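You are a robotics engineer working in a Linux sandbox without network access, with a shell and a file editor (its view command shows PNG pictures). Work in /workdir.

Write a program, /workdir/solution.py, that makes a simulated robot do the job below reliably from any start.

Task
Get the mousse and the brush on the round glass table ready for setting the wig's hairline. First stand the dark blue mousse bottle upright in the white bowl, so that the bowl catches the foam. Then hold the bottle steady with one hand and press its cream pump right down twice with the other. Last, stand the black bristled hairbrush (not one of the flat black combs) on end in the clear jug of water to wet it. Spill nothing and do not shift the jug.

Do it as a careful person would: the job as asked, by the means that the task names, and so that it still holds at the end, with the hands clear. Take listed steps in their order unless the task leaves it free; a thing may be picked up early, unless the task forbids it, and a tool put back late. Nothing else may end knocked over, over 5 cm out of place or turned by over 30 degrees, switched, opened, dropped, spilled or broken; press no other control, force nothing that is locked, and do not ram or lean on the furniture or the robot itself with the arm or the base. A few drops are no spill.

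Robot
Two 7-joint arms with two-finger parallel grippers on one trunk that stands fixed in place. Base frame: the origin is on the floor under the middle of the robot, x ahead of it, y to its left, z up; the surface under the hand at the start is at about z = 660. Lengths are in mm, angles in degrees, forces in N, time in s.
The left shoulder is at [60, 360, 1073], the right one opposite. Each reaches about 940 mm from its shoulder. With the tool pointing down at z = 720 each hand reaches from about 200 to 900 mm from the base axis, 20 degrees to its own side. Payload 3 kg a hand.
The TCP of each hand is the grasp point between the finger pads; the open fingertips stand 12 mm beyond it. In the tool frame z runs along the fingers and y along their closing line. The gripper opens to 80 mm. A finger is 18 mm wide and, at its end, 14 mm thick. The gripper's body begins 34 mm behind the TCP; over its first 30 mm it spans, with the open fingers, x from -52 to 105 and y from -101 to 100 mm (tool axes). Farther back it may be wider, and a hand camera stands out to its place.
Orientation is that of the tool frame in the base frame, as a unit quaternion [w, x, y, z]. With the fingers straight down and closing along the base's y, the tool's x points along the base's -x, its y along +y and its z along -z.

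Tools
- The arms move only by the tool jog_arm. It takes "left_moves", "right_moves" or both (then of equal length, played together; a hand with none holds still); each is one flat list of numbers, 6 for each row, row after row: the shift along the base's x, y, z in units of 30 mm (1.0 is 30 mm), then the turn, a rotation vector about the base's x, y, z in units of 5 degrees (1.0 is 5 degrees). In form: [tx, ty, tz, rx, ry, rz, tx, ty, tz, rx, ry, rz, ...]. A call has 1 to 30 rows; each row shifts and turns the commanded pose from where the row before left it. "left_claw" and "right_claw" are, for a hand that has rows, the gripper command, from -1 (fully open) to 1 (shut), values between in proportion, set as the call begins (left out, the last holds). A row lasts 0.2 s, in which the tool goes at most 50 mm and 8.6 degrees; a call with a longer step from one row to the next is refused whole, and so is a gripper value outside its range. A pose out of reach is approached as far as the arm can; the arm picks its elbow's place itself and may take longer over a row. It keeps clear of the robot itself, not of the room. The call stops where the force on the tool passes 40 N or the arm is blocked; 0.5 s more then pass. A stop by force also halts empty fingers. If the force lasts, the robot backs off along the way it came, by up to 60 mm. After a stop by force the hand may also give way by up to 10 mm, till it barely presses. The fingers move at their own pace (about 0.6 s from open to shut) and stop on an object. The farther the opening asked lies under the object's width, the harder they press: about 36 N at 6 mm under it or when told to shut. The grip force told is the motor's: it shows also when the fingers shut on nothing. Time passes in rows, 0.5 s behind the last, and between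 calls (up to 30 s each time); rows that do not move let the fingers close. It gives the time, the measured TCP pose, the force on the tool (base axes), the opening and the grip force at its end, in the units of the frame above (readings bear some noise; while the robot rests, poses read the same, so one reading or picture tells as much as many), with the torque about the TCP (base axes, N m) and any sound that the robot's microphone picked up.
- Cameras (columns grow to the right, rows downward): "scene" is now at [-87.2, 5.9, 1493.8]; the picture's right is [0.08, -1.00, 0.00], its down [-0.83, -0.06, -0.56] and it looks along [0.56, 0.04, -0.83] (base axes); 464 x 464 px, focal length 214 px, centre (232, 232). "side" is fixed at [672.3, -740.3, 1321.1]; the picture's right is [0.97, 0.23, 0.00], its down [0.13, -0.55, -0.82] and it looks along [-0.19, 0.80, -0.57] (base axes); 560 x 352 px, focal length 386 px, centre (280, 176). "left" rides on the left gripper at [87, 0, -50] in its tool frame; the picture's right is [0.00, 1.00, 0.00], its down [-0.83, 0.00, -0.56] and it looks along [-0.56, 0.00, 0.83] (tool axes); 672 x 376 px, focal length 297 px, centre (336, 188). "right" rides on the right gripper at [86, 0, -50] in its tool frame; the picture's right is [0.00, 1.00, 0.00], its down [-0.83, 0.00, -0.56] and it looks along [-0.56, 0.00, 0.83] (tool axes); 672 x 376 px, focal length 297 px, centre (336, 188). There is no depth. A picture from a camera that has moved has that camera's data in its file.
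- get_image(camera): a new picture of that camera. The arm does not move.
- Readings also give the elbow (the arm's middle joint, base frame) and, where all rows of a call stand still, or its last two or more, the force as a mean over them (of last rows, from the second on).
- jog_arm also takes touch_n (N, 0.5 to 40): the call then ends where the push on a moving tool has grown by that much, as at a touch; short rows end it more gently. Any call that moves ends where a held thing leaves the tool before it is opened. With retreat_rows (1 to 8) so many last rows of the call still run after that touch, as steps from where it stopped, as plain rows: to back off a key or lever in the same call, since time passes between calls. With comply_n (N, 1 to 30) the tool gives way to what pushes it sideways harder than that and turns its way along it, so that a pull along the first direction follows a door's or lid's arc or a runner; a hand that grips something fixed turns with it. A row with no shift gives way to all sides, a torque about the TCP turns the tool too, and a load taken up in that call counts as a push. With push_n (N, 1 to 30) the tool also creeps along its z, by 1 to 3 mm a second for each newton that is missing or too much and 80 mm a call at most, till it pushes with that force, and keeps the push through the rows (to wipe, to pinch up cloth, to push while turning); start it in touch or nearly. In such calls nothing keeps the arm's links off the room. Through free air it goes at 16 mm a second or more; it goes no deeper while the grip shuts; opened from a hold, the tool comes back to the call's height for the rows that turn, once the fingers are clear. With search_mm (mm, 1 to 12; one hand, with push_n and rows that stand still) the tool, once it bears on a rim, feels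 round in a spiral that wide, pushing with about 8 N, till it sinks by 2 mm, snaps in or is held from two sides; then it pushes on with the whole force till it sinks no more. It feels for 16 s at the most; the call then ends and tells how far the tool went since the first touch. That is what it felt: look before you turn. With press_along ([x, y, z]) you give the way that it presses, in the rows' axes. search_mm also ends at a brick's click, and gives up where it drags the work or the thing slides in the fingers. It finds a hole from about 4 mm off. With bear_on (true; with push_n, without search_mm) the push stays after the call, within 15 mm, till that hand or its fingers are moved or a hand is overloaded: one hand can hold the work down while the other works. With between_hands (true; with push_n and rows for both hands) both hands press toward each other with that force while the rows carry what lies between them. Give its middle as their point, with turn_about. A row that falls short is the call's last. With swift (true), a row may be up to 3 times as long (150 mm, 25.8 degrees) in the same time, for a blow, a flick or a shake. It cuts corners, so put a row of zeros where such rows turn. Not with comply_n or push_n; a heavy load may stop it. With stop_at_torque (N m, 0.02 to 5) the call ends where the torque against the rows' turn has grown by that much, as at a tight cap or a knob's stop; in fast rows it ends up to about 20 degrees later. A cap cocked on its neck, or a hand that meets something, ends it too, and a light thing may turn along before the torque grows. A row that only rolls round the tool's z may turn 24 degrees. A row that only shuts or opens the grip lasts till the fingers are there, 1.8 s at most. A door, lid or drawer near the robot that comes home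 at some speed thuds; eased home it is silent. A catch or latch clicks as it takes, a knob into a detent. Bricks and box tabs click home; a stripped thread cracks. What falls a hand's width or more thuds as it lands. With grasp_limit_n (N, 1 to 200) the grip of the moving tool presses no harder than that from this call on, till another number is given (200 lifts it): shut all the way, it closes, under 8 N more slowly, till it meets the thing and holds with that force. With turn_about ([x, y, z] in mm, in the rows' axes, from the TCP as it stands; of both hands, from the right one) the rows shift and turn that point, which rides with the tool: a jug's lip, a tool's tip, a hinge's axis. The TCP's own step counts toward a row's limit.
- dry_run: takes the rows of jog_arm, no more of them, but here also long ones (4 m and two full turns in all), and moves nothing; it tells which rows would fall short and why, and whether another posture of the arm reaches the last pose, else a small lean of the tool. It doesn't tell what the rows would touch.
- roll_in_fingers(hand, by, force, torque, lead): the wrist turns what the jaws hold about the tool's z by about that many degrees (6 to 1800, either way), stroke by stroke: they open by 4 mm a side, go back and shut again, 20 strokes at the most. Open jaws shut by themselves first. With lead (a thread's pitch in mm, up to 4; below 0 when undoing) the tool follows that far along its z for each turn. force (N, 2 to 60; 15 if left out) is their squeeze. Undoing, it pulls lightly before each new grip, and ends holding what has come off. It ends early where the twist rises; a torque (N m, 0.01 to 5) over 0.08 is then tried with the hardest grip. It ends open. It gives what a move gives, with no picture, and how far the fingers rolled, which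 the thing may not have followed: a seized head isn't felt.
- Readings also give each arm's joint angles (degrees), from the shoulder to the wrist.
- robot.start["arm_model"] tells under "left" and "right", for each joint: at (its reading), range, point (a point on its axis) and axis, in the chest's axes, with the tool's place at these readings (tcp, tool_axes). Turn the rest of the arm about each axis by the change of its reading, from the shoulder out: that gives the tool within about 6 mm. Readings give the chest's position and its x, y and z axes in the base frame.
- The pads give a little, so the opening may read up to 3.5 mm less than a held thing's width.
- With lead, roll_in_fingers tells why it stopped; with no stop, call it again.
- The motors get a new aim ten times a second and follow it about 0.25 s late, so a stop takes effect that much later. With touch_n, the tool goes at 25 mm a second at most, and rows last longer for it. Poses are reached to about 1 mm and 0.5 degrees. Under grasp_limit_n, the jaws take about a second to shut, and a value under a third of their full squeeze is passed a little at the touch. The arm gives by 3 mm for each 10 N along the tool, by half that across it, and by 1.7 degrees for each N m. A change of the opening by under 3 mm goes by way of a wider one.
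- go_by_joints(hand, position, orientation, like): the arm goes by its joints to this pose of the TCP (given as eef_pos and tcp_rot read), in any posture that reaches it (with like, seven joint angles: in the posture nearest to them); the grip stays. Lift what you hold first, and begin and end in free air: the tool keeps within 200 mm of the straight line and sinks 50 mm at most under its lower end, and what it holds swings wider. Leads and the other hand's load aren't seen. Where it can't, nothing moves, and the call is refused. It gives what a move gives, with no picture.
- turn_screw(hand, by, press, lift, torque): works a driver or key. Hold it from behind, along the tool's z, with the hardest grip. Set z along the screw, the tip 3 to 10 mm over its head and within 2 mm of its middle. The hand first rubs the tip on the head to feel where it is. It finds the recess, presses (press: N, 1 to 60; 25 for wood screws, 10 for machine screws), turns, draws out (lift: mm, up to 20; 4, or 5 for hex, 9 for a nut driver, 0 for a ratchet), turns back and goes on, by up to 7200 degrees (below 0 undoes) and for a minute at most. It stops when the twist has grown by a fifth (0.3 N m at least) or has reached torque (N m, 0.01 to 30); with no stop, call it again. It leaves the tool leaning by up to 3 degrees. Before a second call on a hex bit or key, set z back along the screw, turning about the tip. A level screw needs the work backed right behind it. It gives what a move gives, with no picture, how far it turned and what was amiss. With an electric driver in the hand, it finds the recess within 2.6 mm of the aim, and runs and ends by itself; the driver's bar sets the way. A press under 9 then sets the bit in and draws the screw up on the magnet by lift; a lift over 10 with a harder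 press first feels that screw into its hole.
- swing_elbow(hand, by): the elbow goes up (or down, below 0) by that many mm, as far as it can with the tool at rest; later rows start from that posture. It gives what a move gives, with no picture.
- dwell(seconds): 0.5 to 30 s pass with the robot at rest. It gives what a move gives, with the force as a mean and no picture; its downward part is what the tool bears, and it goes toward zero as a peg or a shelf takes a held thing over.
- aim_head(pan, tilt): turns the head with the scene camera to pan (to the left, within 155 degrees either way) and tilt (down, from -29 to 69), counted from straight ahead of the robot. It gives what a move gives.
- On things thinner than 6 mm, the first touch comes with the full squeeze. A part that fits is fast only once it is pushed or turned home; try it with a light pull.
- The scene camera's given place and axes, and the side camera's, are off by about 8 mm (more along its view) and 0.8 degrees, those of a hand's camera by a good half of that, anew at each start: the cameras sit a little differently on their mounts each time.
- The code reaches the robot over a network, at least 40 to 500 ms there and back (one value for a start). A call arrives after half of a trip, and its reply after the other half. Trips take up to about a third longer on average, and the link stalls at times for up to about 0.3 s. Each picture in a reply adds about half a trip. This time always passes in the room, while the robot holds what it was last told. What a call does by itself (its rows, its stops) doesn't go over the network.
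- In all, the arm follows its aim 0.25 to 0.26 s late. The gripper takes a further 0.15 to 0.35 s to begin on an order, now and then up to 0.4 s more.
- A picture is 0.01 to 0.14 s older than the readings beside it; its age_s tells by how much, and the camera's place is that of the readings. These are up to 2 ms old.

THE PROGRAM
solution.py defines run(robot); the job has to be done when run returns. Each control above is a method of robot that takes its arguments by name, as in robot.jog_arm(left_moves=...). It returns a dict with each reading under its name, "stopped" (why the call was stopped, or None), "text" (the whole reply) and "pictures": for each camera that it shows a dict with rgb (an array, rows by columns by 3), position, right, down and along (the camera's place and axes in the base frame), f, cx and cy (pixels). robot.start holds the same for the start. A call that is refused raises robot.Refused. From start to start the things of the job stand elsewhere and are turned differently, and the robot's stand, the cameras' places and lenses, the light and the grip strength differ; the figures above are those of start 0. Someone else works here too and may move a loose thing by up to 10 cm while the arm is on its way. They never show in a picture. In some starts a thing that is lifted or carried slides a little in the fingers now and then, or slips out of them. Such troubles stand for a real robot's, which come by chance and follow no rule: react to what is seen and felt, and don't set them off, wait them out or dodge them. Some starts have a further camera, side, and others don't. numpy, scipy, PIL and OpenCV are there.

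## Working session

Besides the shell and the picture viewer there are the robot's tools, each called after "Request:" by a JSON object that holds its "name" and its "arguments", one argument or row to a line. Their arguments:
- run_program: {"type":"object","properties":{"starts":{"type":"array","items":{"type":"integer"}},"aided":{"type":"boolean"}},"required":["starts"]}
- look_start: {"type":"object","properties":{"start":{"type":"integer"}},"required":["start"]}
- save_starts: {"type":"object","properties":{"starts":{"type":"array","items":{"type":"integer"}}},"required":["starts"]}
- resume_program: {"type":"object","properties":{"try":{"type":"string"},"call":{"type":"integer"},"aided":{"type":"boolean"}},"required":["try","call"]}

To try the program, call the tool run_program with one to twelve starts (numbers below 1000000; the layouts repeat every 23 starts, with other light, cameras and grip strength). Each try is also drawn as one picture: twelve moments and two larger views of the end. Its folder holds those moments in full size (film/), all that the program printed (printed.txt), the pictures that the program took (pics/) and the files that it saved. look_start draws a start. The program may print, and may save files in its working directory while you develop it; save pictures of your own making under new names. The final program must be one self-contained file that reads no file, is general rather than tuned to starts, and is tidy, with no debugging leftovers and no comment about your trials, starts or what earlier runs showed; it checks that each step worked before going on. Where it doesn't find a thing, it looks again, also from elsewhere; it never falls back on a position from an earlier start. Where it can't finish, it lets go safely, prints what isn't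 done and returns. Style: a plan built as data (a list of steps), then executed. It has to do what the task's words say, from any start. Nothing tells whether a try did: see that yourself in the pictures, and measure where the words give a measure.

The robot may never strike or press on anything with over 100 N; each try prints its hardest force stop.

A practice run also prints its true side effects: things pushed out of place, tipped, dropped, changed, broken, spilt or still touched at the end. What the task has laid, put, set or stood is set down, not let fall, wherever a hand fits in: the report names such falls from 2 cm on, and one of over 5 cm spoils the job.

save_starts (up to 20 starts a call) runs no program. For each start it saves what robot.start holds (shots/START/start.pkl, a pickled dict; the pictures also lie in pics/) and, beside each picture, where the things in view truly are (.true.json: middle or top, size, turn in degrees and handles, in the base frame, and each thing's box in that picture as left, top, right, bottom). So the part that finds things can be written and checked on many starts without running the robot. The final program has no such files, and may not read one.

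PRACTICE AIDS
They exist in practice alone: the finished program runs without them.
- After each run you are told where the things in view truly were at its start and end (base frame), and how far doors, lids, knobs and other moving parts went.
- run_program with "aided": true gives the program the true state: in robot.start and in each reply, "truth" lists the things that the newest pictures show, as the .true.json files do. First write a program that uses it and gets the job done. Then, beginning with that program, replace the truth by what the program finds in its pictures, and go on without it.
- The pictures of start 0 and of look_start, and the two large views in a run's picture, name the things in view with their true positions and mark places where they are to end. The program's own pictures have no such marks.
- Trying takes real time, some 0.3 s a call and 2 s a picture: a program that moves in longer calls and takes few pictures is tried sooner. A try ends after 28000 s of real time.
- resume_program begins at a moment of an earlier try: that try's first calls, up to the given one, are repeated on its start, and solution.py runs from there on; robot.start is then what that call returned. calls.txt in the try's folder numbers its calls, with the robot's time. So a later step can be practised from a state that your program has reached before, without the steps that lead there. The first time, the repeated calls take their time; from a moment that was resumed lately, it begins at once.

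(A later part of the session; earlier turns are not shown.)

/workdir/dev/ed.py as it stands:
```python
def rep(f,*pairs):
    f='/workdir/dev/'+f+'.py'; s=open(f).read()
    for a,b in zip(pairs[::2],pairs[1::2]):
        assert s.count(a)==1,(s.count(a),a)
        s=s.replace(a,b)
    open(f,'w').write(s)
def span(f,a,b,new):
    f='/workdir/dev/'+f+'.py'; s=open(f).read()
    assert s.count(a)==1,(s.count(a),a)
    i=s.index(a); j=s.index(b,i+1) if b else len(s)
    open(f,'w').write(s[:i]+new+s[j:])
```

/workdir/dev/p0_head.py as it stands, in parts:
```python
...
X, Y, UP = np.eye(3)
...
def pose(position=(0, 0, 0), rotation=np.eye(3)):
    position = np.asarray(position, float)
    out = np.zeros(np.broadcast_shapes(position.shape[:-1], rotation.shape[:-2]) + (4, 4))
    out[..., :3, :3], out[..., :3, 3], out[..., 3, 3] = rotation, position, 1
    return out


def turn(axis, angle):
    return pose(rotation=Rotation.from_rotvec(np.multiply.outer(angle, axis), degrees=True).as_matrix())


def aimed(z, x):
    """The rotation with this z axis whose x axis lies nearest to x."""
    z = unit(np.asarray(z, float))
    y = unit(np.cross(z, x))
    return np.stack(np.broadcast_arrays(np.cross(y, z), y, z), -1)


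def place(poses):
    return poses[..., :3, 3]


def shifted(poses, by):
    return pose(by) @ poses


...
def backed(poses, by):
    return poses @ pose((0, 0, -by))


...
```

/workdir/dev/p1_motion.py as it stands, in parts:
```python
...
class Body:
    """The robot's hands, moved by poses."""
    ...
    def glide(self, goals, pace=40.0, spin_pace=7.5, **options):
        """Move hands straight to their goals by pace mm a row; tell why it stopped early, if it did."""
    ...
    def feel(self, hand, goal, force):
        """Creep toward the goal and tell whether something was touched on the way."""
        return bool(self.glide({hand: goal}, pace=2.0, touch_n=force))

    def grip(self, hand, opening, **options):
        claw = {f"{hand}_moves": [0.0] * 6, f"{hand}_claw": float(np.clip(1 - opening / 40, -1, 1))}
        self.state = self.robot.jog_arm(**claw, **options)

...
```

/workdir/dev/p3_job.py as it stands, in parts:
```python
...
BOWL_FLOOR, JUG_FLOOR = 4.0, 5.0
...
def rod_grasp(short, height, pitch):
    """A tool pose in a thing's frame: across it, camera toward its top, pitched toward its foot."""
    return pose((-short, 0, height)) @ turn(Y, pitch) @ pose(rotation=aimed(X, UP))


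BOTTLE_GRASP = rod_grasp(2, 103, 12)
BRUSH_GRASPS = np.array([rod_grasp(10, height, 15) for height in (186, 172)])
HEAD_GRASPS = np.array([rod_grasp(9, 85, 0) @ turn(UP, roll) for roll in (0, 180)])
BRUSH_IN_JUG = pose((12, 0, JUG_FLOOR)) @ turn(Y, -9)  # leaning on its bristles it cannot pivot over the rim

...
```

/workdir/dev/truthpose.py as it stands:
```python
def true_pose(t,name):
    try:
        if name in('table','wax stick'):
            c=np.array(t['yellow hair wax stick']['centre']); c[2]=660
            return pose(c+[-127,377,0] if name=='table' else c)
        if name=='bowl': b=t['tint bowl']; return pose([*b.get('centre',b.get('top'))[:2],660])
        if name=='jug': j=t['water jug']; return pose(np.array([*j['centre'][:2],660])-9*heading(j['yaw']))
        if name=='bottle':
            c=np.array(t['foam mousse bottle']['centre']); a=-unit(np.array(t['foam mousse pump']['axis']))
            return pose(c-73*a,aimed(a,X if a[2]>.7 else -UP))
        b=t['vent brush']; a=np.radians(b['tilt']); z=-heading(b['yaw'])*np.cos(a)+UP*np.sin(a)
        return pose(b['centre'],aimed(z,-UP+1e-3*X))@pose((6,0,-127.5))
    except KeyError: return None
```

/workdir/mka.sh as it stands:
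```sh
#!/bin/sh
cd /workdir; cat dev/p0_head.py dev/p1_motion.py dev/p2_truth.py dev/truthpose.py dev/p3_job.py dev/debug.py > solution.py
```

Request:
{"name": "run_program", "arguments": {
  "starts": [1,2,6],
  "aided": true
}}

```text
start 1: the program ran to its end; ended at 288 s after 187 calls; force stops 0; side effects: none; picture: runs/012_start1/film.png
truly, at the start (base frame, mm): foam mousse bottle middle [673.0, 174.0, 733.0], turned -45.0 degrees; tint bowl top [311.0, 178.0, 664.0], turned 88.0 degrees; foam mousse pump middle [672.0, 173.0, 821.0], slid to -0.0 (shut 0.0, open 13.0); vent brush middle [687.0, -72.0, 671.0], turned 148.0 degrees; water jug middle [798.0, 296.0, 717.0], turned -80.0 degrees; yellow stick wax middle [777.0, -77.0, 760.0], slid to 8.0 (shut 0.0, open 8.0); yellow hair wax stick middle [777.0, -77.0, 718.0], turned 68.0 degrees; yellow wax stick twist base middle [777.0, -77.0, 666.0], turned to 540.0 degrees (shut 0.0, open 540.0); tint bowl middle [311.0, 178.0, 689.0], turned 88.0 degrees
truly, at the end (base frame, mm): foam mousse bottle middle [310.0, 178.0, 737.0], turned -15.0 degrees; tint bowl top [311.0, 178.0, 664.0], turned 88.0 degrees; foam mousse pump middle [310.0, 177.0, 825.0], slid to -0.0 (shut 0.0, open 13.0); vent brush middle [762.0, 286.0, 797.0], turned 29.0 degrees; water jug middle [798.0, 296.0, 717.0], turned -80.0 degrees; wide-tooth comb middle [590.0, 543.0, 663.0], turned -180.0 degrees
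truly, parts that move: foam mousse pump slides from 0 (shut) to 13 (open) mm: -0 at the start, -0 to 13 on the way, -0 at the end; yellow stick wax slides from 0 (shut) to 8 (open) mm: 8 at the start, 8 to 8 on the way, 8 at the end; yellow wax stick twist base turns from 0 (shut) to 540 (open) degrees: 540 at the start, 540 to 540 on the way, 540 at the end
solution.py:270: RuntimeWarning: invalid value encountered in multiply
  self.extra = self.extra + worries.sum(1) / steps * (0 if load is None else 1)
stand_brush SETBACK the brush has been moved
done 122 [681.0, 912.0]

start 2: the program ran to its end; ended at 227 s after 166 calls; force stops 0; side effects: none; picture: runs/012_start2/film.png
truly, at the start (base frame, mm): foam mousse bottle middle [368.0, 77.0, 733.0], turned 113.0 degrees; tint bowl top [337.0, 216.0, 664.0], turned -83.0 degrees; foam mousse pump middle [369.0, 78.0, 821.0], slid to -0.0 (shut 0.0, open 13.0); vent brush middle [637.0, -72.0, 671.0], turned 148.0 degrees; water jug middle [545.0, 291.0, 717.0], turned 92.0 degrees; yellow stick wax middle [727.0, -78.0, 760.0], slid to 8.0 (shut 0.0, open 8.0); yellow hair wax stick middle [727.0, -78.0, 718.0], turned 68.0 degrees
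truly, at the end (base frame, mm): foam mousse bottle middle [338.0, 216.0, 737.0], turned 38.0 degrees; tint bowl top [337.0, 216.0, 664.0], turned -83.0 degrees; foam mousse pump middle [339.0, 215.0, 825.0], slid to -0.0 (shut 0.0, open 13.0); vent brush middle [565.0, 315.0, 797.0], turned -120.0 degrees; water jug middle [545.0, 291.0, 717.0], turned 92.0 degrees; wide-tooth comb middle [540.0, 543.0, 663.0], turned 180.0 degrees
truly, parts that move: foam mousse pump slides from 0 (shut) to 13 (open) mm: -0 at the start, -0 to 13 on the way, -0 at the end; yellow stick wax slides from 0 (shut) to 8 (open) mm: 8 at the start, 8 to 8 on the way, 8 at the end; yellow wax stick twist base turns from 0 (shut) to 540 (open) degrees: 540 at the start, 540 to 540 on the way, 540 at the end
solution.py:270: RuntimeWarning: invalid value encountered in multiply
  self.extra = self.extra + worries.sum(1) / steps * (0 if load is None else 1)
done 122 [682.0, 913.0]

start 6: the program ran to its end; ended at 249 s after 216 calls; force stops 0; side effects: none; picture: runs/012_start6/film.png
truly, at the start (base frame, mm): foam mousse bottle middle [668.0, 67.0, 733.0], turned 110.0 degrees; tint bowl top [287.0, 159.0, 664.0], turned -47.0 degrees; foam mousse pump middle [669.0, 67.0, 821.0], slid to -0.0 (shut 0.0, open 13.0); vent brush middle [599.0, -115.0, 671.0], turned 96.0 degrees; water jug middle [797.0, 235.0, 717.0], turned -86.0 degrees; yellow stick wax middle [727.0, -128.0, 760.0], slid to 8.0 (shut 0.0, open 8.0)
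truly, at the end (base frame, mm): foam mousse bottle middle [287.0, 159.0, 737.0], turned -115.0 degrees; tint bowl top [287.0, 159.0, 664.0], turned -47.0 degrees; foam mousse pump middle [286.0, 160.0, 825.0], slid to -0.0 (shut 0.0, open 13.0); vent brush middle [786.0, 286.0, 795.0], turned -75.0 degrees; water jug middle [797.0, 235.0, 717.0], turned -86.0 degrees; wide-tooth comb middle [540.0, 493.0, 663.0], turned 180.0 degrees
truly, parts that move: foam mousse pump slides from 0 (shut) to 13 (open) mm: -0 at the start, -0 to 13 on the way, -0 at the end; yellow stick wax slides from 0 (shut) to 8 (open) mm: 8 at the start, 8 to 8 on the way, 8 at the end; yellow wax stick twist base turns from 0 (shut) to 540 (open) degrees: 540 at the start, 540 to 540 on the way, 540 at the end
solution.py:270: RuntimeWarning: invalid value encountered in multiply
  self.extra = self.extra + worries.sum(1) / steps * (0 if load is None else 1)
stand_brush SETBACK the brush has been moved
stand_brush SETBACK stopped in row 1 (right hand): the held thing left the tool; the commanded pose is now the measured one
stand_brush SETBACK stopped in row 11 (right hand): the held thing left the tool; the commanded pose is now the measured one
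done 123 [680.0, 910.0]
```

```bash
cd /workdir && grep -n "set_into\|stand_brush$" runs/012_start2/log.txt | tail -6; tail -42 runs/012_start2/log.txt | grep -v pic| sed 's/ q \[[^]]*\]//; s/(.like.*)//' | cut -c1-120 | head -12; echo; sed -n '92,200p' runs/012_start6/log.txt | sed 's/ q \[[^]]*\]//; s/(.like.*)//' | cut -c1-170 | grep -v ' pic ' | awk '$7+0<900'
```

```text
152:143 pic 48 left stand_brush-set_into
153:144 pic 49 right stand_brush-set_into
156:147 pic 50 left stand_brush-set_into
157:148 pic 51 right stand_brush-set_into
160:151 pic 52 left stand_brush
161:152 pic 53 right stand_brush
129 jog_a l 176.3 [484.5, -39.8, 742.1] F [-0.3, -0.4, 0.0] op 50.5 0.0   
130 jog_a l 178.8 [499.5, -30.4, 683.4] F [-0.2, -0.1, 0.2] op 50.5 0.0   
131 jog_a l 181.0 [499.0, -30.8, 674.2] F [1.0, -0.5, -0.3] op 50.5 0.0  stopped in row 7 (left hand): the force on the 
132 jog_a l 181.9 [499.0, -30.4, 675.8] F [0.1, 0.0, -0.5] op 50.5 0.0   
133 jog_a l 183.9 [499.0, -30.4, 675.8] F [0.1, 0.3, -0.6] op 21.3 40.3   
134 jog_a l 185.4 [499.4, -29.6, 705.0] F [0.8, -0.9, 0.2] op 21.3 40.2   
135 jog_a l 190.1 [499.0, -30.2, 982.3] F [0.0, 0.0, 0.5] op 21.3 40.0   
136 jog_a l 193.3 [559.9, 305.7, 982.8] F [0.2, -0.4, -0.1] op 21.3 40.3   
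139 jog_a l 195.7 [560.1, 306.6, 976.1] F [0.1, -0.2, -0.6] op 21.3 40.0   
142 jog_a l 197.8 [559.5, 306.6, 917.8] F [0.8, 0.2, -0.2] op 21.3 39.4   
145 jog_a l 200.1 [559.8, 306.5, 859.3] F [0.5, -0.3, 0.1] op 21.8 39.8   
146 jog_a l 202.5 [559.1, 306.6, 847.2] F [0.3, -0.1, 0.1] op 21.8 40.1  stopped in row 9 (left hand): the force on the 

89 jog_a r 103.5 [595.4, -72.9, 743.3] F [0.6, 0.4, 0.4] op 80.1 0.0   
SETBACK the brush has been moved
111 jog_a r 125.9 [637.5, -10.8, 744.8] F [-0.3, 0.1, 0.5] op 80.1 0.0   
114 jog_a r 126.8 [637.3, -11.0, 744.8] F [0.1, -0.6, -0.4] op 80.1 0.2   
115 jog_a r 128.4 [636.4, -9.7, 682.3] F [-0.5, -0.8, -0.1] op 80.1 0.0   
116 jog_a r 130.4 [636.5, -10.8, 672.3] F [-0.8, -0.3, 1.7] op 80.1 0.0  stopped in row 8 (right hand): the force on the tool changed by as much as was asked; the command
117 jog_a r 131.2 [635.8, -9.9, 674.0] F [-0.4, 0.0, -0.6] op 80.1 0.0   
118 jog_a r 133.0 [635.8, -10.2, 673.8] F [-0.1, 0.7, 0.6] op 39.4 31.4   
119 jog_a r 134.4 [635.1, -10.9, 703.9] F [0.4, 0.1, -0.2] op 29.4 0.5   
120 jog_a r 135.4 [636.2, -10.8, 703.8] F [0.0, 0.3, 0.5] op 0.0 24.0  stopped in row 1 (right hand): the held thing left the tool; the commanded pose is now the measured
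SETBACK stopped in row 1 (right hand): the held thing left the tool; the commanded pose is now the measured one
121 jog_a r 136.8 [636.1, -10.8, 703.8] F [-0.9, -0.4, 0.1] op 49.6 0.0   
122 jog_a r 138.3 [636.1, -11.2, 774.0] F [0.3, -0.5, 0.0] op 49.6 0.0   
142 jog_a r 162.6 [636.4, -8.9, 744.2] F [-0.4, 0.9, 0.2] op 79.8 0.1   
145 jog_a r 163.5 [636.2, -9.3, 743.8] F [-0.5, 0.2, 0.0] op 79.8 0.0   
146 jog_a r 165.1 [636.6, -11.3, 682.0] F [0.1, -0.4, -0.3] op 79.8 0.1   
147 jog_a r 167.1 [637.1, -10.5, 672.4] F [0.8, -0.4, 1.0] op 79.9 0.0  stopped in row 7 (right hand): the force on the tool changed by as much as was asked; the commande
148 jog_a r 167.8 [636.1, -10.8, 673.6] F [0.6, -0.8, 0.3] op 79.8 0.1   
149 jog_a r 169.5 [636.1, -10.8, 673.5] F [-0.5, 0.1, -0.5] op 39.4 31.0   
150 jog_a r 170.8 [635.6, -10.5, 703.8] F [-0.5, -0.2, -0.2] op 39.4 30.8   
151 jog_a r 171.6 [635.7, -10.4, 703.6] F [0.2, 0.4, 0.4] op 39.4 31.3   
152 jog_a r 175.1 [636.9, 20.4, 704.5] F [0.2, 0.0, 0.5] op 0.0 23.5  stopped in row 11 (right hand): the held thing left the tool; the commanded pose is now the measured
SETBACK stopped in row 11 (right hand): the held thing left the tool; the commanded pose is now the measured one
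153 jog_a r 176.3 [636.9, 20.4, 704.5] F [-0.7, 0.1, -0.7] op 50.4 0.1   
154 jog_a r 178.0 [636.9, 20.4, 774.3] F [0.2, -0.4, 0.3] op 50.4 0.1   
176 jog_a l 207.2 [542.3, -55.1, 743.3] F [-0.6, -0.1, 0.0] op 80.2 0.0   
179 jog_a l 208.6 [541.8, -54.8, 743.0] F [-0.1, -0.8, -0.5] op 49.7 0.0   
180 jog_a l 210.1 [555.3, -43.6, 681.8] F [-0.6, -0.1, 0.4] op 49.7 0.1   
181 jog_a l 212.2 [555.5, -45.1, 674.4] F [0.1, -1.1, 0.7] op 49.7 0.1  stopped in row 8 (left hand): the force on the tool changed by as much as was asked; the commanded
182 jog_a l 212.9 [555.2, -42.9, 675.8] F [0.3, -0.5, -0.6] op 49.7 0.1   
```

View /workdir/runs/012_start2/film.png

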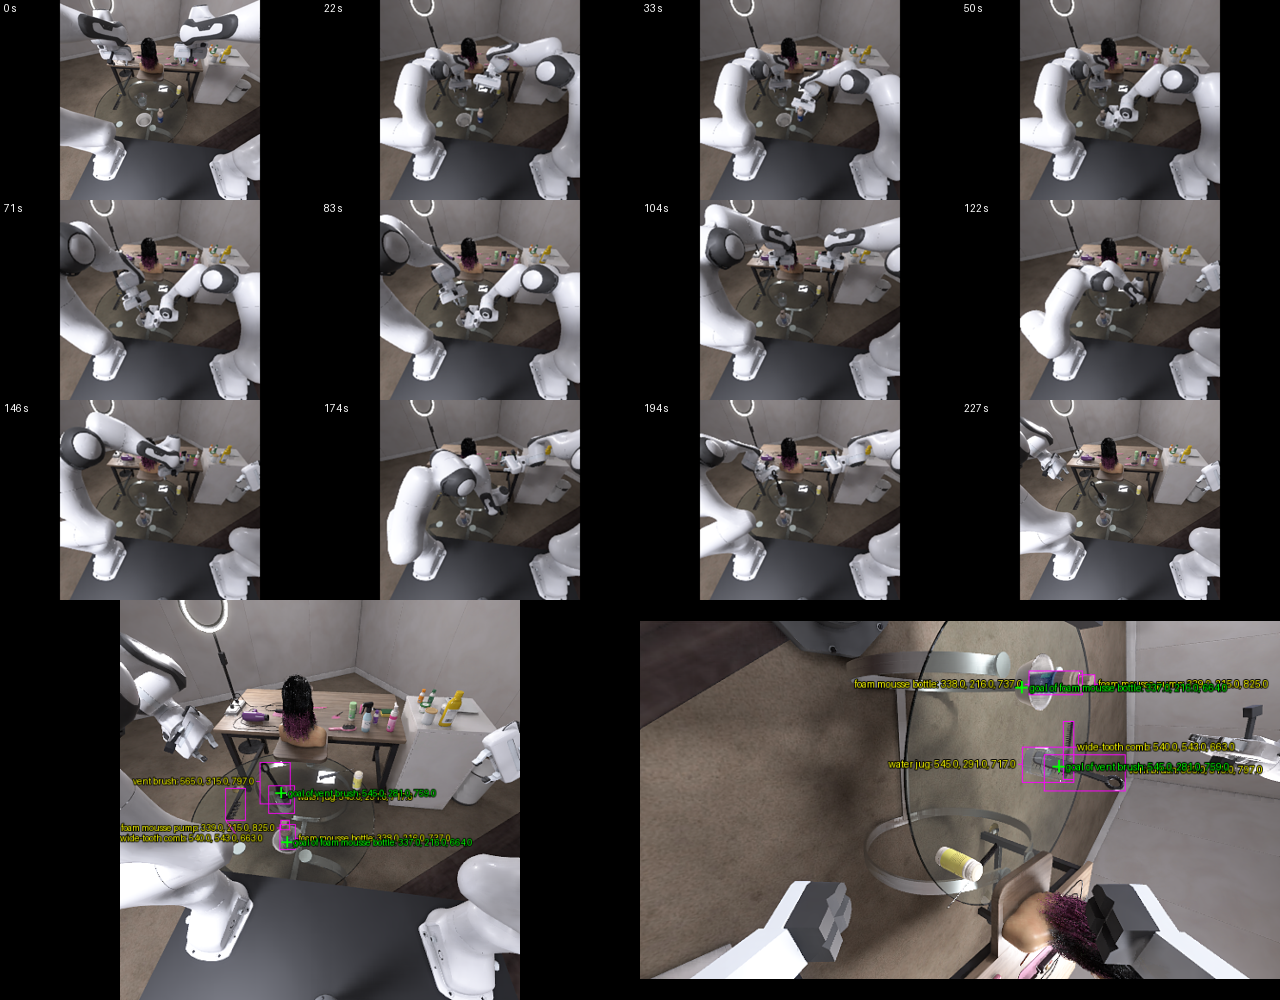

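```bash
cd /workdir && grep -h "op 39\.\|op 4[0-7]" runs/012_start[12]/log.txt | cut -c1-90 | head -12; cat > dev/t_rel.py <<'E'
def run(robot):
    b=Body(robot); h='left'
    def show(tag):
        robot.get_image(camera='right'); t=LOG.truth['vent brush']; print(tag,t['centre'],t['yaw'],t['tilt'],t['foot_top_z'],LOG.truth['water jug']['centre'])
    show('in')
    T0=b.aim[h]; jug=true_pose(LOG.truth,'jug')
    if MEAS:
      for dz in (6,25,70):
        b.glide({h:shifted(T0,dz*UP)},pace=10); print(dz,robot.dwell(seconds=20)['left_ft_force'])
    G=rod_grasp(10,186,15); B=T0@np.linalg.inv(G)
    F=pose(place(jug),aimed(UP,B[:3,0]))
    W=F@pose((FX,FY,5))@turn(Y,LY)@turn(X,LX)
    b.glide({h:shifted(W@G,12*UP)},pace=5,spin_pace=2)
    b.feel(h,shifted(W@G,-10*UP),2.5); show('set')
    for op in (25,29,34,40,50,70):
        b.grip(h,op); show(op)
    b.glide({h:backed(b.aim[h],70)},pace=4); show('out')
    print(robot.dwell(seconds=20)['left_ft_force']); show('late'); robot.get_image(camera='left')
E
cat > mkt.sh <<'E'
#!/bin/sh
cd /workdir; (cat dev/p0_head.py dev/p1_motion.py dev/p2_truth.py dev/truthpose.py dev/p3_job.py dev/$1.py; echo "$2"; cat dev/debug.py) > solution.py
E
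chmod +x mkt.sh; ./mkt.sh t_rel "MEAS=1;FX=6;FY=0;LY=0;LX=10"
```

```text
118 jog_a l 178.3 [564.5, -40.7, 673.5] F [-0.1, 1.6, -0.2] op 39.5 25.3 q [29, 56, 8, 96,
119 jog_a l 179.9 [565.6, -39.8, 703.0] F [0.7, -0.1, -0.2] op 39.5 25.0 q [29, 52, 9, 99,
120 jog_a l 181.0 [564.9, -40.2, 703.7] F [1.0, -0.1, -1.0] op 39.5 25.2 q [29, 51, 9, 99,
121 jog_a l 183.8 [562.6, 27.6, 703.8] F [-0.2, -0.1, -0.6] op 39.5 24.9 q [34, 46, -1, 10
122 jog_a l 184.9 [562.7, 28.4, 698.1] F [-0.7, 0.0, -0.8] op 39.5 24.7 q [34, 47, -1, 109
123 jog_a l 188.0 [561.7, 29.6, 673.2] F [-0.4, 0.3, -0.7] op 39.5 25.7 q [34, 50, -1, 107
97 jog_a l 127.5 [600.4, -49.5, 673.8] F [-0.2, -0.6, 0.1] op 39.4 39.7 q [28, 60, 9, 87, 
98 jog_a l 129.0 [600.7, -49.5, 703.1] F [0.3, 0.4, -0.6] op 39.4 39.9 q [27, 56, 10, 90, 
99 jog_a l 129.9 [600.9, -49.5, 703.2] F [-0.1, -0.8, -1.2] op 39.4 39.7 q [27, 56, 10, 90
100 jog_a l 134.7 [586.9, 20.8, 703.5] F [-0.3, 0.0, -0.3] op 39.4 40.1 q [4, 55, 28, 101,
101 jog_a l 135.7 [586.8, 20.3, 698.6] F [-0.8, -0.3, -0.6] op 39.4 40.0 q [4, 56, 28, 100
102 jog_a l 138.5 [586.7, 20.8, 673.8] F [0.1, 0.0, 0.1] op 39.4 39.9 q [5, 59, 26, 98, -4
```

Request:
{"name": "resume_program", "arguments": {
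  "try": "012_start2",
  "call": 146,
  "aided": true
}}

```text
start 2: the program ran to its end; ended at 311 s after 27 calls; force stops 0; side effects: none; picture: runs/013_start2/film.png
truly, at the start (base frame, mm): foam mousse bottle middle [368.0, 77.0, 733.0], turned 113.0 degrees; tint bowl top [337.0, 216.0, 664.0], turned -83.0 degrees; foam mousse pump middle [369.0, 78.0, 821.0], slid to -0.0 (shut 0.0, open 13.0); vent brush middle [637.0, -72.0, 671.0], turned 148.0 degrees; water jug middle [545.0, 291.0, 717.0], turned 92.0 degrees; yellow stick wax middle [727.0, -78.0, 760.0], slid to 8.0 (shut 0.0, open 8.0); yellow hair wax stick middle [727.0, -78.0, 718.0], turned 68.0 degrees
truly, at the end (base frame, mm): foam mousse bottle middle [338.0, 216.0, 737.0], turned 38.0 degrees; tint bowl top [337.0, 216.0, 664.0], turned -83.0 degrees; foam mousse pump middle [339.0, 215.0, 825.0], slid to -0.0 (shut 0.0, open 13.0); vent brush middle [520.0, 311.0, 799.0], turned -51.0 degrees; water jug middle [545.0, 291.0, 717.0], turned 92.0 degrees; wide-tooth comb middle [540.0, 543.0, 663.0], turned 180.0 degrees; yellow stick wax middle [727.0, -78.0, 760.0], slid to 8.0 (shut 0.0, open 8.0); tint bowl middle [337.0, 216.0, 689.0], turned -83.0 degrees; yellow hair wax stick middle [727.0, -78.0, 718.0], turned 68.0 degrees; yellow wax stick twist base middle [727.0, -78.0, 666.0], turned to 540.0 degrees (shut 0.0, open 540.0); hair lock middle [976.0, 300.0, 873.0]; tail comb middle [825.0, 35.0, 662.0], turned 115.0 degrees; hair lock middle [984.0, 324.0, 873.0]; hair lock middle [978.0, 275.0, 873.0]
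truly, parts that move: foam mousse pump slides from 0 (shut) to 13 (open) mm: -0 at the start, -0 to 13 on the way, -0 at the end; yellow stick wax slides from 0 (shut) to 8 (open) mm: 8 at the start, 8 to 8 on the way, 8 at the end; yellow wax stick twist base turns from 0 (shut) to 540 (open) degrees: 540 at the start, 540 to 540 on the way, 540 at the end
in [552.0, 295.0, 790.0] -120.0 99 [662.0, 918.0] [545.0, 291.0, 717.0]
6 [-0.1, 0.1, -0.3]
25 [-0.2, 0.2, 0.0]
70 [0.1, -0.2, -0.4]
set [527.0, 293.0, 791.0] -32.0 90 [661.0, 920.0] [545.0, 291.0, 717.0]
25 [529.0, 293.0, 799.0] -20.0 89 [670.0, 929.0] [545.0, 291.0, 717.0]
29 [527.0, 292.0, 799.0] -21.0 88 [670.0, 929.0] [545.0, 291.0, 717.0]
34 [526.0, 292.0, 799.0] -37.0 104 [671.0, 928.0] [545.0, 291.0, 717.0]
40 [522.0, 297.0, 797.0] -40.0 115 [675.0, 919.0] [545.0, 291.0, 717.0]
50 [520.0, 299.0, 796.0] -40.0 117 [675.0, 917.0] [545.0, 291.0, 717.0]
70 [516.0, 304.0, 795.0] -37.0 120 [677.0, 913.0] [545.0, 291.0, 717.0]
out [520.0, 311.0, 799.0] -51.0 122 [684.0, 914.0] [545.0, 291.0, 717.0]
[-0.9, -1.0, -0.9]
late [520.0, 311.0, 799.0] -51.0 122 [684.0, 914.0] [545.0, 291.0, 717.0]
```

```bash
cd /workdir && ./mkt.sh t_rel "MEAS=0;FX=-9;FY=0;LY=21;LX=0"
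```

```text
(no output)
```

Request:
{"name": "resume_program", "arguments": {
  "try": "012_start2",
  "call": 146,
  "aided": true
}}

```text
start 2: the program ran to its end; ended at 245 s after 21 calls; force stops 0; side effects: none; picture: runs/014_start2/film.png
truly, at the start (base frame, mm): foam mousse bottle middle [368.0, 77.0, 733.0], turned 113.0 degrees; tint bowl top [337.0, 216.0, 664.0], turned -83.0 degrees; foam mousse pump middle [369.0, 78.0, 821.0], slid to -0.0 (shut 0.0, open 13.0); vent brush middle [637.0, -72.0, 671.0], turned 148.0 degrees; water jug middle [545.0, 291.0, 717.0], turned 92.0 degrees; yellow stick wax middle [727.0, -78.0, 760.0], slid to 8.0 (shut 0.0, open 8.0); yellow hair wax stick middle [727.0, -78.0, 718.0], turned 68.0 degrees
truly, at the end (base frame, mm): foam mousse bottle middle [338.0, 216.0, 737.0], turned 38.0 degrees; tint bowl top [337.0, 216.0, 664.0], turned -83.0 degrees; foam mousse pump middle [339.0, 215.0, 825.0], slid to -0.0 (shut 0.0, open 13.0); vent brush middle [527.0, 241.0, 796.0], turned 63.0 degrees; water jug middle [545.0, 291.0, 717.0], turned 92.0 degrees; tint bowl middle [337.0, 216.0, 689.0], turned -83.0 degrees; yellow stick wax middle [727.0, -78.0, 760.0], slid to 8.0 (shut 0.0, open 8.0); wide-tooth comb middle [540.0, 543.0, 663.0], turned 180.0 degrees; yellow hair wax stick middle [727.0, -78.0, 718.0], turned 68.0 degrees; yellow wax stick twist base middle [727.0, -78.0, 666.0], turned to 540.0 degrees (shut 0.0, open 540.0); tail comb middle [825.0, 35.0, 662.0], turned 115.0 degrees; hair lock middle [976.0, 300.0, 873.0]; hair lock middle [978.0, 275.0, 873.0]; hair lock middle [984.0, 324.0, 873.0]; hair lock middle [991.0, 251.0, 872.0]
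truly, parts that move: foam mousse pump slides from 0 (shut) to 13 (open) mm: -0 at the start, -0 to -0 on the way, -0 at the end; yellow stick wax slides from 0 (shut) to 8 (open) mm: 8 at the start, 8 to 8 on the way, 8 at the end; yellow wax stick twist base turns from 0 (shut) to 540 (open) degrees: 540 at the start, 540 to 540 on the way, 540 at the end
in [552.0, 295.0, 790.0] -120.0 99 [662.0, 918.0] [545.0, 291.0, 717.0]
set [528.0, 253.0, 789.0] 61.0 73 [663.0, 916.0] [545.0, 291.0, 717.0]
25 [527.0, 241.0, 796.0] 63.0 58 [679.0, 913.0] [545.0, 291.0, 717.0]
29 [527.0, 241.0, 796.0] 63.0 58 [679.0, 913.0] [545.0, 291.0, 717.0]
34 [527.0, 241.0, 796.0] 63.0 58 [679.0, 913.0] [545.0, 291.0, 717.0]
40 [527.0, 241.0, 796.0] 63.0 58 [679.0, 913.0] [545.0, 291.0, 717.0]
50 [527.0, 241.0, 796.0] 63.0 58 [679.0, 913.0] [545.0, 291.0, 717.0]
70 [527.0, 241.0, 796.0] 63.0 58 [679.0, 913.0] [545.0, 291.0, 717.0]
out [527.0, 241.0, 796.0] 63.0 58 [679.0, 913.0] [545.0, 291.0, 717.0]
[-0.4, -0.1, 0.0]
late [527.0, 241.0, 796.0] 63.0 58 [679.0, 913.0] [545.0, 291.0, 717.0]
```

```bash
cd /workdir/dev && python3 - <<'E'
from ed import *
rep('p3_job','''rod_grasp(10, height, 15) for height in (186, 172)''','''rod_grasp(9, height, 6) for height in (185, 170)''',
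'pose((12, 0, JUG_FLOOR)) @ turn(Y, -9)  # leaning on its bristles it cannot pivot over the rim','pose((2, 0, JUG_FLOOR)) @ turn(Y, 10)')
rep('p1_motion','''            self.extra = self.extra + worries.sum(1) / steps * (0 if load is None else 1)
''','''            if load is not None:
                self.extra = self.extra + worries.sum(1) / steps
''')
E
cd ..; ./mka.sh; df -h . | tail -1; du -sh runs/012_start6
```

```text
/dev/vda        252G  2.0G   80G   3% /
58M	runs/012_start6
```

Request:
{"name": "run_program", "arguments": {
  "starts": [3,4,5,7,8,9,10,11,12,13],
  "aided": true
}}

```text
start 3: the program ran to its end; ended at 323 s after 254 calls; force stops 0; side effects: none; picture: runs/015_start3/film.png
truly, at the start (base frame, mm): foam mousse bottle middle [535.0, 104.0, 733.0], turned -131.0 degrees; tint bowl top [305.0, 171.0, 664.0], turned -6.0 degrees; foam mousse pump middle [534.0, 105.0, 821.0], slid to -0.0 (shut 0.0, open 13.0); vent brush middle [556.0, -199.0, 671.0], turned -163.0 degrees; water jug middle [557.0, 280.0, 717.0], turned 115.0 degrees; yellow stick wax middle [727.0, -177.0, 760.0], slid to 8.0 (shut 0.0, open 8.0); yellow hair wax stick middle [727.0, -177.0, 718.0], turned 68.0 degrees; yellow wax stick twist base middle [727.0, -177.0, 666.0], turned to 540.0 degrees (shut 0.0, open 540.0); wide-tooth comb middle [540.0, 443.0, 663.0], turned -180.0 degrees
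truly, at the end (base frame, mm): foam mousse bottle middle [306.0, 170.0, 737.0], turned -148.0 degrees; tint bowl top [305.0, 171.0, 664.0], turned -6.0 degrees; foam mousse pump middle [305.0, 171.0, 825.0], slid to -0.0 (shut 0.0, open 13.0); vent brush middle [554.0, 65.0, 671.0], turned 116.0 degrees; water jug middle [559.0, 291.0, 717.0], turned 130.0 degrees; wide-tooth comb middle [540.0, 443.0, 663.0], turned -180.0 degrees
truly, parts that move: foam mousse pump slides from 0 (shut) to 13 (open) mm: -0 at the start, -0 to 13 on the way, -0 at the end; yellow stick wax slides from 0 (shut) to 8 (open) mm: 8 at the start, 8 to 8 on the way, 8 at the end; yellow wax stick twist base turns from 0 (shut) to 540 (open) degrees: 540 at the start, 540 to 540 on the way, 540 at the end
stand_brush SETBACK the brush has been moved
stand_brush SETBACK stopped in row 7 (left hand): the held thing left the tool; the commanded pose is now the measured one
done 0 [658.0, 685.0]

start 4: the program ran to its end; ended at 228 s after 193 calls; force stops 0; side effects: none; picture: runs/015_start4/film.png
truly, at the start (base frame, mm): foam mousse bottle middle [740.0, 66.0, 733.0], turned 139.0 degrees; tint bowl top [405.0, -13.0, 664.0], turned 69.0 degrees; foam mousse pump middle [741.0, 67.0, 821.0], slid to -0.0 (shut 0.0, open 13.0); vent brush middle [687.0, -122.0, 671.0], turned 148.0 degrees; water jug middle [776.0, 344.0, 717.0], turned 3.0 degrees; yellow stick wax middle [777.0, -128.0, 760.0], slid to 8.0 (shut 0.0, open 8.0); yellow hair wax stick middle [777.0, -128.0, 718.0], turned 68.0 degrees; tint bowl middle [405.0, -13.0, 689.0], turned 69.0 degrees; yellow wax stick twist base middle [777.0, -128.0, 666.0], turned to 540.0 degrees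 (shut 0.0, open 540.0)
truly, at the end (base frame, mm): foam mousse bottle middle [405.0, -14.0, 737.0], turned 139.0 degrees; tint bowl top [405.0, -13.0, 664.0], turned 68.0 degrees; foam mousse pump middle [406.0, -13.0, 825.0], slid to -0.0 (shut 0.0, open 13.0); vent brush middle [765.0, 304.0, 797.0], turned 89.0 degrees; water jug middle [776.0, 344.0, 717.0], turned 2.0 degrees; wide-tooth comb middle [590.0, 493.0, 663.0], turned 180.0 degrees
truly, parts that move: foam mousse pump slides from 0 (shut) to 13 (open) mm: -0 at the start, -0 to 13 on the way, -0 at the end; yellow stick wax slides from 0 (shut) to 8 (open) mm: 8 at the start, 8 to 8 on the way, 8 at the end; yellow wax stick twist base turns from 0 (shut) to 540 (open) degrees: 540 at the start, 540 to 540 on the way, 540 at the end
stand_brush SETBACK the brush is not firmly in the fingers
done 60 [680.0, 914.0]

start 5: the program ran to its end; ended at 219 s after 167 calls; force stops 0; side effects: none; picture: runs/015_start5/film.png
truly, at the start (base frame, mm): foam mousse bottle middle [600.0, -37.0, 733.0], turned -170.0 degrees; tint bowl top [408.0, 54.0, 664.0], turned 26.0 degrees; foam mousse pump middle [600.0, -36.0, 821.0], slid to -0.0 (shut 0.0, open 13.0); vent brush middle [637.0, -122.0, 671.0], turned 148.0 degrees; water jug middle [763.0, 163.0, 717.0], turned 4.0 degrees; yellow stick wax middle [727.0, -127.0, 760.0], slid to 8.0 (shut 0.0, open 8.0); yellow hair wax stick middle [727.0, -127.0, 718.0], turned 68.0 degrees; lace wig middle [1058.0, 239.0, 1018.0], turned 83.0 degrees; hair lock middle [978.0, 225.0, 873.0]; hair lock middle [976.0, 250.0, 873.0]; hair lock middle [984.0, 274.0, 873.0]; hair lock middle [991.0, 202.0, 872.0]; yellow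 wax stick twist base middle [727.0, -127.0, 666.0], turned to 540.0 degrees (shut 0.0, open 540.0); hair lock middle [1011.0, 182.0, 875.0]; hair lock middle [1002.0, 294.0, 871.0]
truly, at the end (base frame, mm): foam mousse bottle middle [408.0, 54.0, 737.0], turned -140.0 degrees; tint bowl top [408.0, 54.0, 664.0], turned 26.0 degrees; foam mousse pump middle [407.0, 55.0, 825.0], slid to -0.0 (shut 0.0, open 13.0); vent brush middle [782.0, 191.0, 798.0], turned -135.0 degrees; water jug middle [763.0, 163.0, 717.0], turned 4.0 degrees; wide-tooth comb middle [540.0, 493.0, 663.0], turned -180.0 degrees
truly, parts that move: foam mousse pump slides from 0 (shut) to 13 (open) mm: -0 at the start, -0 to 13 on the way, -0 at the end; yellow stick wax slides from 0 (shut) to 8 (open) mm: 8 at the start, 8 to 8 on the way, 8 at the end; yellow wax stick twist base turns from 0 (shut) to 540 (open) degrees: 540 at the start, 540 to 540 on the way, 540 at the end
done 59 [681.0, 914.0]

start 7: the program ran to its end; ended at 311 s after 192 calls; force stops 0; side effects: none; picture: runs/015_start7/film.png
truly, at the start (base frame, mm): foam mousse bottle middle [531.0, 95.0, 733.0], turned 171.0 degrees; tint bowl top [326.0, 61.0, 664.0], turned -128.0 degrees; foam mousse pump middle [531.0, 97.0, 821.0], slid to -0.0 (shut 0.0, open 13.0); vent brush middle [596.0, -169.0, 671.0], turned 119.0 degrees; water jug middle [655.0, 64.0, 717.0], turned -72.0 degrees; yellow stick wax middle [777.0, -177.0, 760.0], slid to 8.0 (shut 0.0, open 8.0); yellow hair wax stick middle [777.0, -177.0, 718.0], turned 68.0 degrees
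truly, at the end (base frame, mm): foam mousse bottle middle [325.0, 62.0, 737.0], turned -9.0 degrees; tint bowl top [326.0, 61.0, 664.0], turned -128.0 degrees; foam mousse pump middle [325.0, 60.0, 825.0], slid to -0.0 (shut 0.0, open 13.0); vent brush middle [692.0, 74.0, 797.0], turned -180.0 degrees; water jug middle [655.0, 64.0, 717.0], turned -72.0 degrees; wide-tooth comb middle [590.0, 443.0, 663.0], turned -180.0 degrees
truly, parts that move: foam mousse pump slides from 0 (shut) to 13 (open) mm: -0 at the start, -0 to 13 on the way, -0 at the end; yellow stick wax slides from 0 (shut) to 8 (open) mm: 8 at the start, 8 to 8 on the way, 8 at the end; yellow wax stick twist base turns from 0 (shut) to 540 (open) degrees: 540 at the start, 540 to 540 on the way, 540 at the end
stand_brush SETBACK the brush has been moved
done 60 [680.0, 914.0]

start 8: the program ran to its end; ended at 84 s after 76 calls; force stops 0; side effects: none; picture: runs/015_start8/film.png
truly, at the start (base frame, mm): foam mousse bottle middle [726.0, 10.0, 733.0], turned 159.0 degrees; tint bowl top [347.0, 1.0, 664.0], turned -124.0 degrees; foam mousse pump middle [726.0, 12.0, 821.0], slid to -0.0 (shut 0.0, open 13.0); vent brush middle [687.0, -122.0, 671.0], turned 148.0 degrees; water jug middle [790.0, 200.0, 717.0], turned -104.0 degrees; yellow stick wax middle [777.0, -127.0, 760.0], slid to 8.0 (shut 0.0, open 8.0); yellow hair wax stick middle [777.0, -127.0, 718.0], turned 68.0 degrees; tint bowl middle [347.0, 1.0, 689.0], turned -124.0 degrees; yellow wax stick twist base middle [777.0, -127.0, 666.0], turned to 540.0 degrees (shut 0.0, open 540.0)
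truly, at the end (base frame, mm): foam mousse bottle middle [346.0, 0.0, 737.0], turned 174.0 degrees; tint bowl top [347.0, 1.0, 664.0], turned -124.0 degrees; foam mousse pump middle [346.0, 2.0, 825.0], slid to -0.0 (shut 0.0, open 13.0); vent brush middle [687.0, -122.0, 671.0], turned 148.0 degrees; water jug middle [790.0, 200.0, 717.0], turned -104.0 degrees; tint bowl middle [347.0, 1.0, 689.0], turned -124.0 degrees
truly, parts that move: foam mousse pump slides from 0 (shut) to 13 (open) mm: -0 at the start, -0 to 13 on the way, -0 at the end; yellow stick wax slides from 0 (shut) to 8 (open) mm: 8 at the start, 8 to 8 on the way, 8 at the end; yellow wax stick twist base turns from 0 (shut) to 540 (open) degrees: 540 at the start, 540 to 540 on the way, 540 at the end
leave_bottle SETBACK it found no way there; nothing moved

start 9: the program ran to its end; ended at 195 s after 166 calls; force stops 0; side effects: none; picture: runs/015_start9/film.png
truly, at the start (base frame, mm): foam mousse bottle middle [527.0, -37.0, 733.0], turned -105.0 degrees; tint bowl top [318.0, 76.0, 664.0], turned 48.0 degrees; foam mousse pump middle [526.0, -36.0, 821.0], slid to -0.0 (shut 0.0, open 13.0); vent brush middle [587.0, -213.0, 671.0], turned -161.0 degrees; water jug middle [820.0, 205.0, 717.0], turned -95.0 degrees; tint bowl middle [318.0, 76.0, 689.0], turned 48.0 degrees; wide-tooth comb middle [590.0, 443.0, 663.0], turned -180.0 degrees; yellow stick wax middle [777.0, -177.0, 760.0], slid to 8.0 (shut 0.0, open 8.0)
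truly, at the end (base frame, mm): foam mousse bottle middle [319.0, 76.0, 737.0], turned -134.0 degrees; tint bowl top [318.0, 76.0, 664.0], turned 48.0 degrees; foam mousse pump middle [318.0, 77.0, 825.0], slid to -0.0 (shut 0.0, open 13.0); vent brush middle [857.0, 236.0, 798.0], turned -149.0 degrees; water jug middle [820.0, 205.0, 717.0], turned -95.0 degrees; wide-tooth comb middle [590.0, 443.0, 663.0], turned -180.0 degrees
truly, parts that move: foam mousse pump slides from 0 (shut) to 13 (open) mm: -0 at the start, -0 to 13 on the way, -0 at the end; yellow stick wax slides from 0 (shut) to 8 (open) mm: 8 at the start, 8 to 8 on the way, 8 at the end; yellow wax stick twist base turns from 0 (shut) to 540 (open) degrees: 540 at the start, 540 to 540 on the way, 540 at the end
done 59 [682.0, 915.0]

start 10: the program ran to its end; ended at 336 s after 227 calls; force stops 0; side effects: none; picture: runs/015_start10/film.png
truly, at the start (base frame, mm): foam mousse bottle middle [586.0, 72.0, 733.0], turned -32.0 degrees; tint bowl top [346.0, 202.0, 664.0], turned 1.0 degrees; foam mousse pump middle [585.0, 71.0, 821.0], slid to -0.0 (shut 0.0, open 13.0); vent brush middle [637.0, -122.0, 671.0], turned 148.0 degrees; water jug middle [562.0, 216.0, 717.0], turned 149.0 degrees; yellow stick wax middle [727.0, -127.0, 760.0], slid to 8.0 (shut 0.0, open 8.0); yellow hair wax stick middle [727.0, -127.0, 718.0], turned 68.0 degrees; yellow wax stick twist base middle [727.0, -127.0, 666.0], turned to 540.0 degrees (shut 0.0, open 540.0); tint bowl middle [346.0, 202.0, 689.0], turned 1.0 degrees
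truly, at the end (base frame, mm): foam mousse bottle middle [345.0, 202.0, 737.0], turned -17.0 degrees; tint bowl top [346.0, 202.0, 664.0], turned 1.0 degrees; foam mousse pump middle [345.0, 201.0, 825.0], slid to -0.0 (shut 0.0, open 13.0); vent brush middle [552.0, 248.0, 797.0], turned -60.0 degrees; water jug middle [562.0, 216.0, 717.0], turned 149.0 degrees; wide-tooth comb middle [540.0, 493.0, 663.0], turned -180.0 degrees
truly, parts that move: foam mousse pump slides from 0 (shut) to 13 (open) mm: -0 at the start, -0 to 13 on the way, -0 at the end; yellow stick wax slides from 0 (shut) to 8 (open) mm: 8 at the start, 8 to 8 on the way, 8 at the end; yellow wax stick twist base turns from 0 (shut) to 540 (open) degrees: 540 at the start, 540 to 540 on the way, 540 at the end
stand_brush SETBACK the brush is not firmly in the fingers
stand_brush SETBACK stopped in row 12 (right hand): the held thing left the tool; the commanded pose is now the measured one
stand_brush SETBACK stopped in row 1 (left hand): the held thing left the tool; the commanded pose is now the measured one
done 59 [680.0, 914.0]

start 11: the program ran to its end; ended at 200 s after 168 calls; force stops 0; side effects: none; picture: runs/015_start11/film.png
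truly, at the start (base frame, mm): foam mousse bottle middle [699.0, 42.0, 733.0], turned 110.0 degrees; tint bowl top [372.0, -39.0, 664.0], turned -179.0 degrees; foam mousse pump middle [700.0, 42.0, 821.0], slid to -0.0 (shut 0.0, open 13.0); vent brush middle [687.0, -122.0, 671.0], turned 148.0 degrees; water jug middle [711.0, 201.0, 717.0], turned -40.0 degrees; yellow stick wax middle [777.0, -128.0, 760.0], slid to 8.0 (shut 0.0, open 8.0); yellow hair wax stick middle [777.0, -128.0, 718.0], turned 68.0 degrees
truly, at the end (base frame, mm): foam mousse bottle middle [373.0, -40.0, 737.0], turned 152.0 degrees; tint bowl top [372.0, -39.0, 664.0], turned -179.0 degrees; foam mousse pump middle [374.0, -39.0, 825.0], slid to -0.0 (shut 0.0, open 13.0); vent brush middle [695.0, 167.0, 798.0], turned 76.0 degrees; water jug middle [711.0, 201.0, 717.0], turned -41.0 degrees; wide-tooth comb middle [590.0, 493.0, 663.0], turned 180.0 degrees
truly, parts that move: foam mousse pump slides from 0 (shut) to 13 (open) mm: -0 at the start, -0 to 13 on the way, -0 at the end; yellow stick wax slides from 0 (shut) to 8 (open) mm: 8 at the start, 8 to 8 on the way, 8 at the end; yellow wax stick twist base turns from 0 (shut) to 540 (open) degrees: 540 at the start, 540 to 540 on the way, 540 at the end
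done 59 [681.0, 915.0]

start 12: the program ran to its end; ended at 223 s after 168 calls; force stops 0; side effects: none; picture: runs/015_start12/film.png
truly, at the start (base frame, mm): foam mousse bottle middle [680.0, 16.0, 733.0], turned 82.0 degrees; tint bowl top [426.0, -132.0, 664.0], turned -81.0 degrees; foam mousse pump middle [681.0, 16.0, 821.0], slid to -0.0 (shut 0.0, open 13.0); vent brush middle [637.0, -122.0, 671.0], turned 148.0 degrees; water jug middle [434.0, 213.0, 717.0], turned 165.0 degrees; yellow stick wax middle [727.0, -127.0, 760.0], slid to 8.0 (shut 0.0, open 8.0); tint bowl middle [426.0, -132.0, 689.0], turned -81.0 degrees; yellow hair wax stick middle [727.0, -127.0, 718.0], turned 68.0 degrees; yellow wax stick twist base middle [727.0, -127.0, 666.0], turned to 540.0 degrees (shut 0.0, open 540.0)
truly, at the end (base frame, mm): foam mousse bottle middle [426.0, -131.0, 737.0], turned 52.0 degrees; tint bowl top [426.0, -132.0, 664.0], turned -81.0 degrees; foam mousse pump middle [427.0, -132.0, 825.0], slid to -0.0 (shut 0.0, open 13.0); vent brush middle [463.0, 246.0, 797.0], turned -120.0 degrees; water jug middle [434.0, 213.0, 717.0], turned 165.0 degrees; wide-tooth comb middle [540.0, 493.0, 663.0], turned -180.0 degrees
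truly, parts that move: foam mousse pump slides from 0 (shut) to 13 (open) mm: -0 at the start, -0 to 13 on the way, -0 at the end; yellow stick wax slides from 0 (shut) to 8 (open) mm: 8 at the start, 8 to 8 on the way, 8 at the end; yellow wax stick twist base turns from 0 (shut) to 540 (open) degrees: 540 at the start, 540 to 540 on the way, 540 at the end
done 59 [681.0, 914.0]

start 13: the program ran to its end; ended at 303 s after 228 calls; force stops 0; side effects: none; picture: runs/015_start13/film.png
truly, at the start (base frame, mm): foam mousse bottle middle [425.0, -81.0, 733.0], turned 134.0 degrees; tint bowl top [369.0, 113.0, 664.0], turned 135.0 degrees; foam mousse pump middle [426.0, -80.0, 821.0], slid to -0.0 (shut 0.0, open 13.0); vent brush middle [687.0, -172.0, 671.0], turned 148.0 degrees; water jug middle [715.0, 131.0, 717.0], turned -137.0 degrees; yellow stick wax middle [777.0, -177.0, 760.0], slid to 8.0 (shut 0.0, open 8.0); yellow hair wax stick middle [777.0, -177.0, 718.0], turned 68.0 degrees; tint bowl middle [369.0, 113.0, 689.0], turned 135.0 degrees; wide-tooth comb middle [590.0, 443.0, 663.0], turned -180.0 degrees
truly, at the end (base frame, mm): foam mousse bottle middle [370.0, 113.0, 737.0], turned 139.0 degrees; tint bowl top [369.0, 113.0, 664.0], turned 135.0 degrees; foam mousse pump middle [371.0, 114.0, 825.0], slid to -0.0 (shut 0.0, open 13.0); vent brush middle [765.0, 139.0, 798.0], turned -179.0 degrees; water jug middle [715.0, 131.0, 717.0], turned -137.0 degrees; wide-tooth comb middle [590.0, 443.0, 663.0], turned -180.0 degrees
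truly, parts that move: foam mousse pump slides from 0 (shut) to 13 (open) mm: -0 at the start, -0 to 13 on the way, -0 at the end; yellow stick wax slides from 0 (shut) to 8 (open) mm: 8 at the start, 8 to 8 on the way, 8 at the end; yellow wax stick twist base turns from 0 (shut) to 540 (open) degrees: 540 at the start, 540 to 540 on the way, 540 at the end
stand_brush SETBACK stopped in row 3 (right hand): the held thing left the tool; the commanded pose is now the measured one
stand_brush SETBACK stopped in row 4 (right hand): the held thing left the tool; the commanded pose is now the measured one
stand_brush SETBACK stopped in row 8 (right hand): the held thing left the tool; the commanded pose is now the measured one
done 58 [681.0, 914.0]
```

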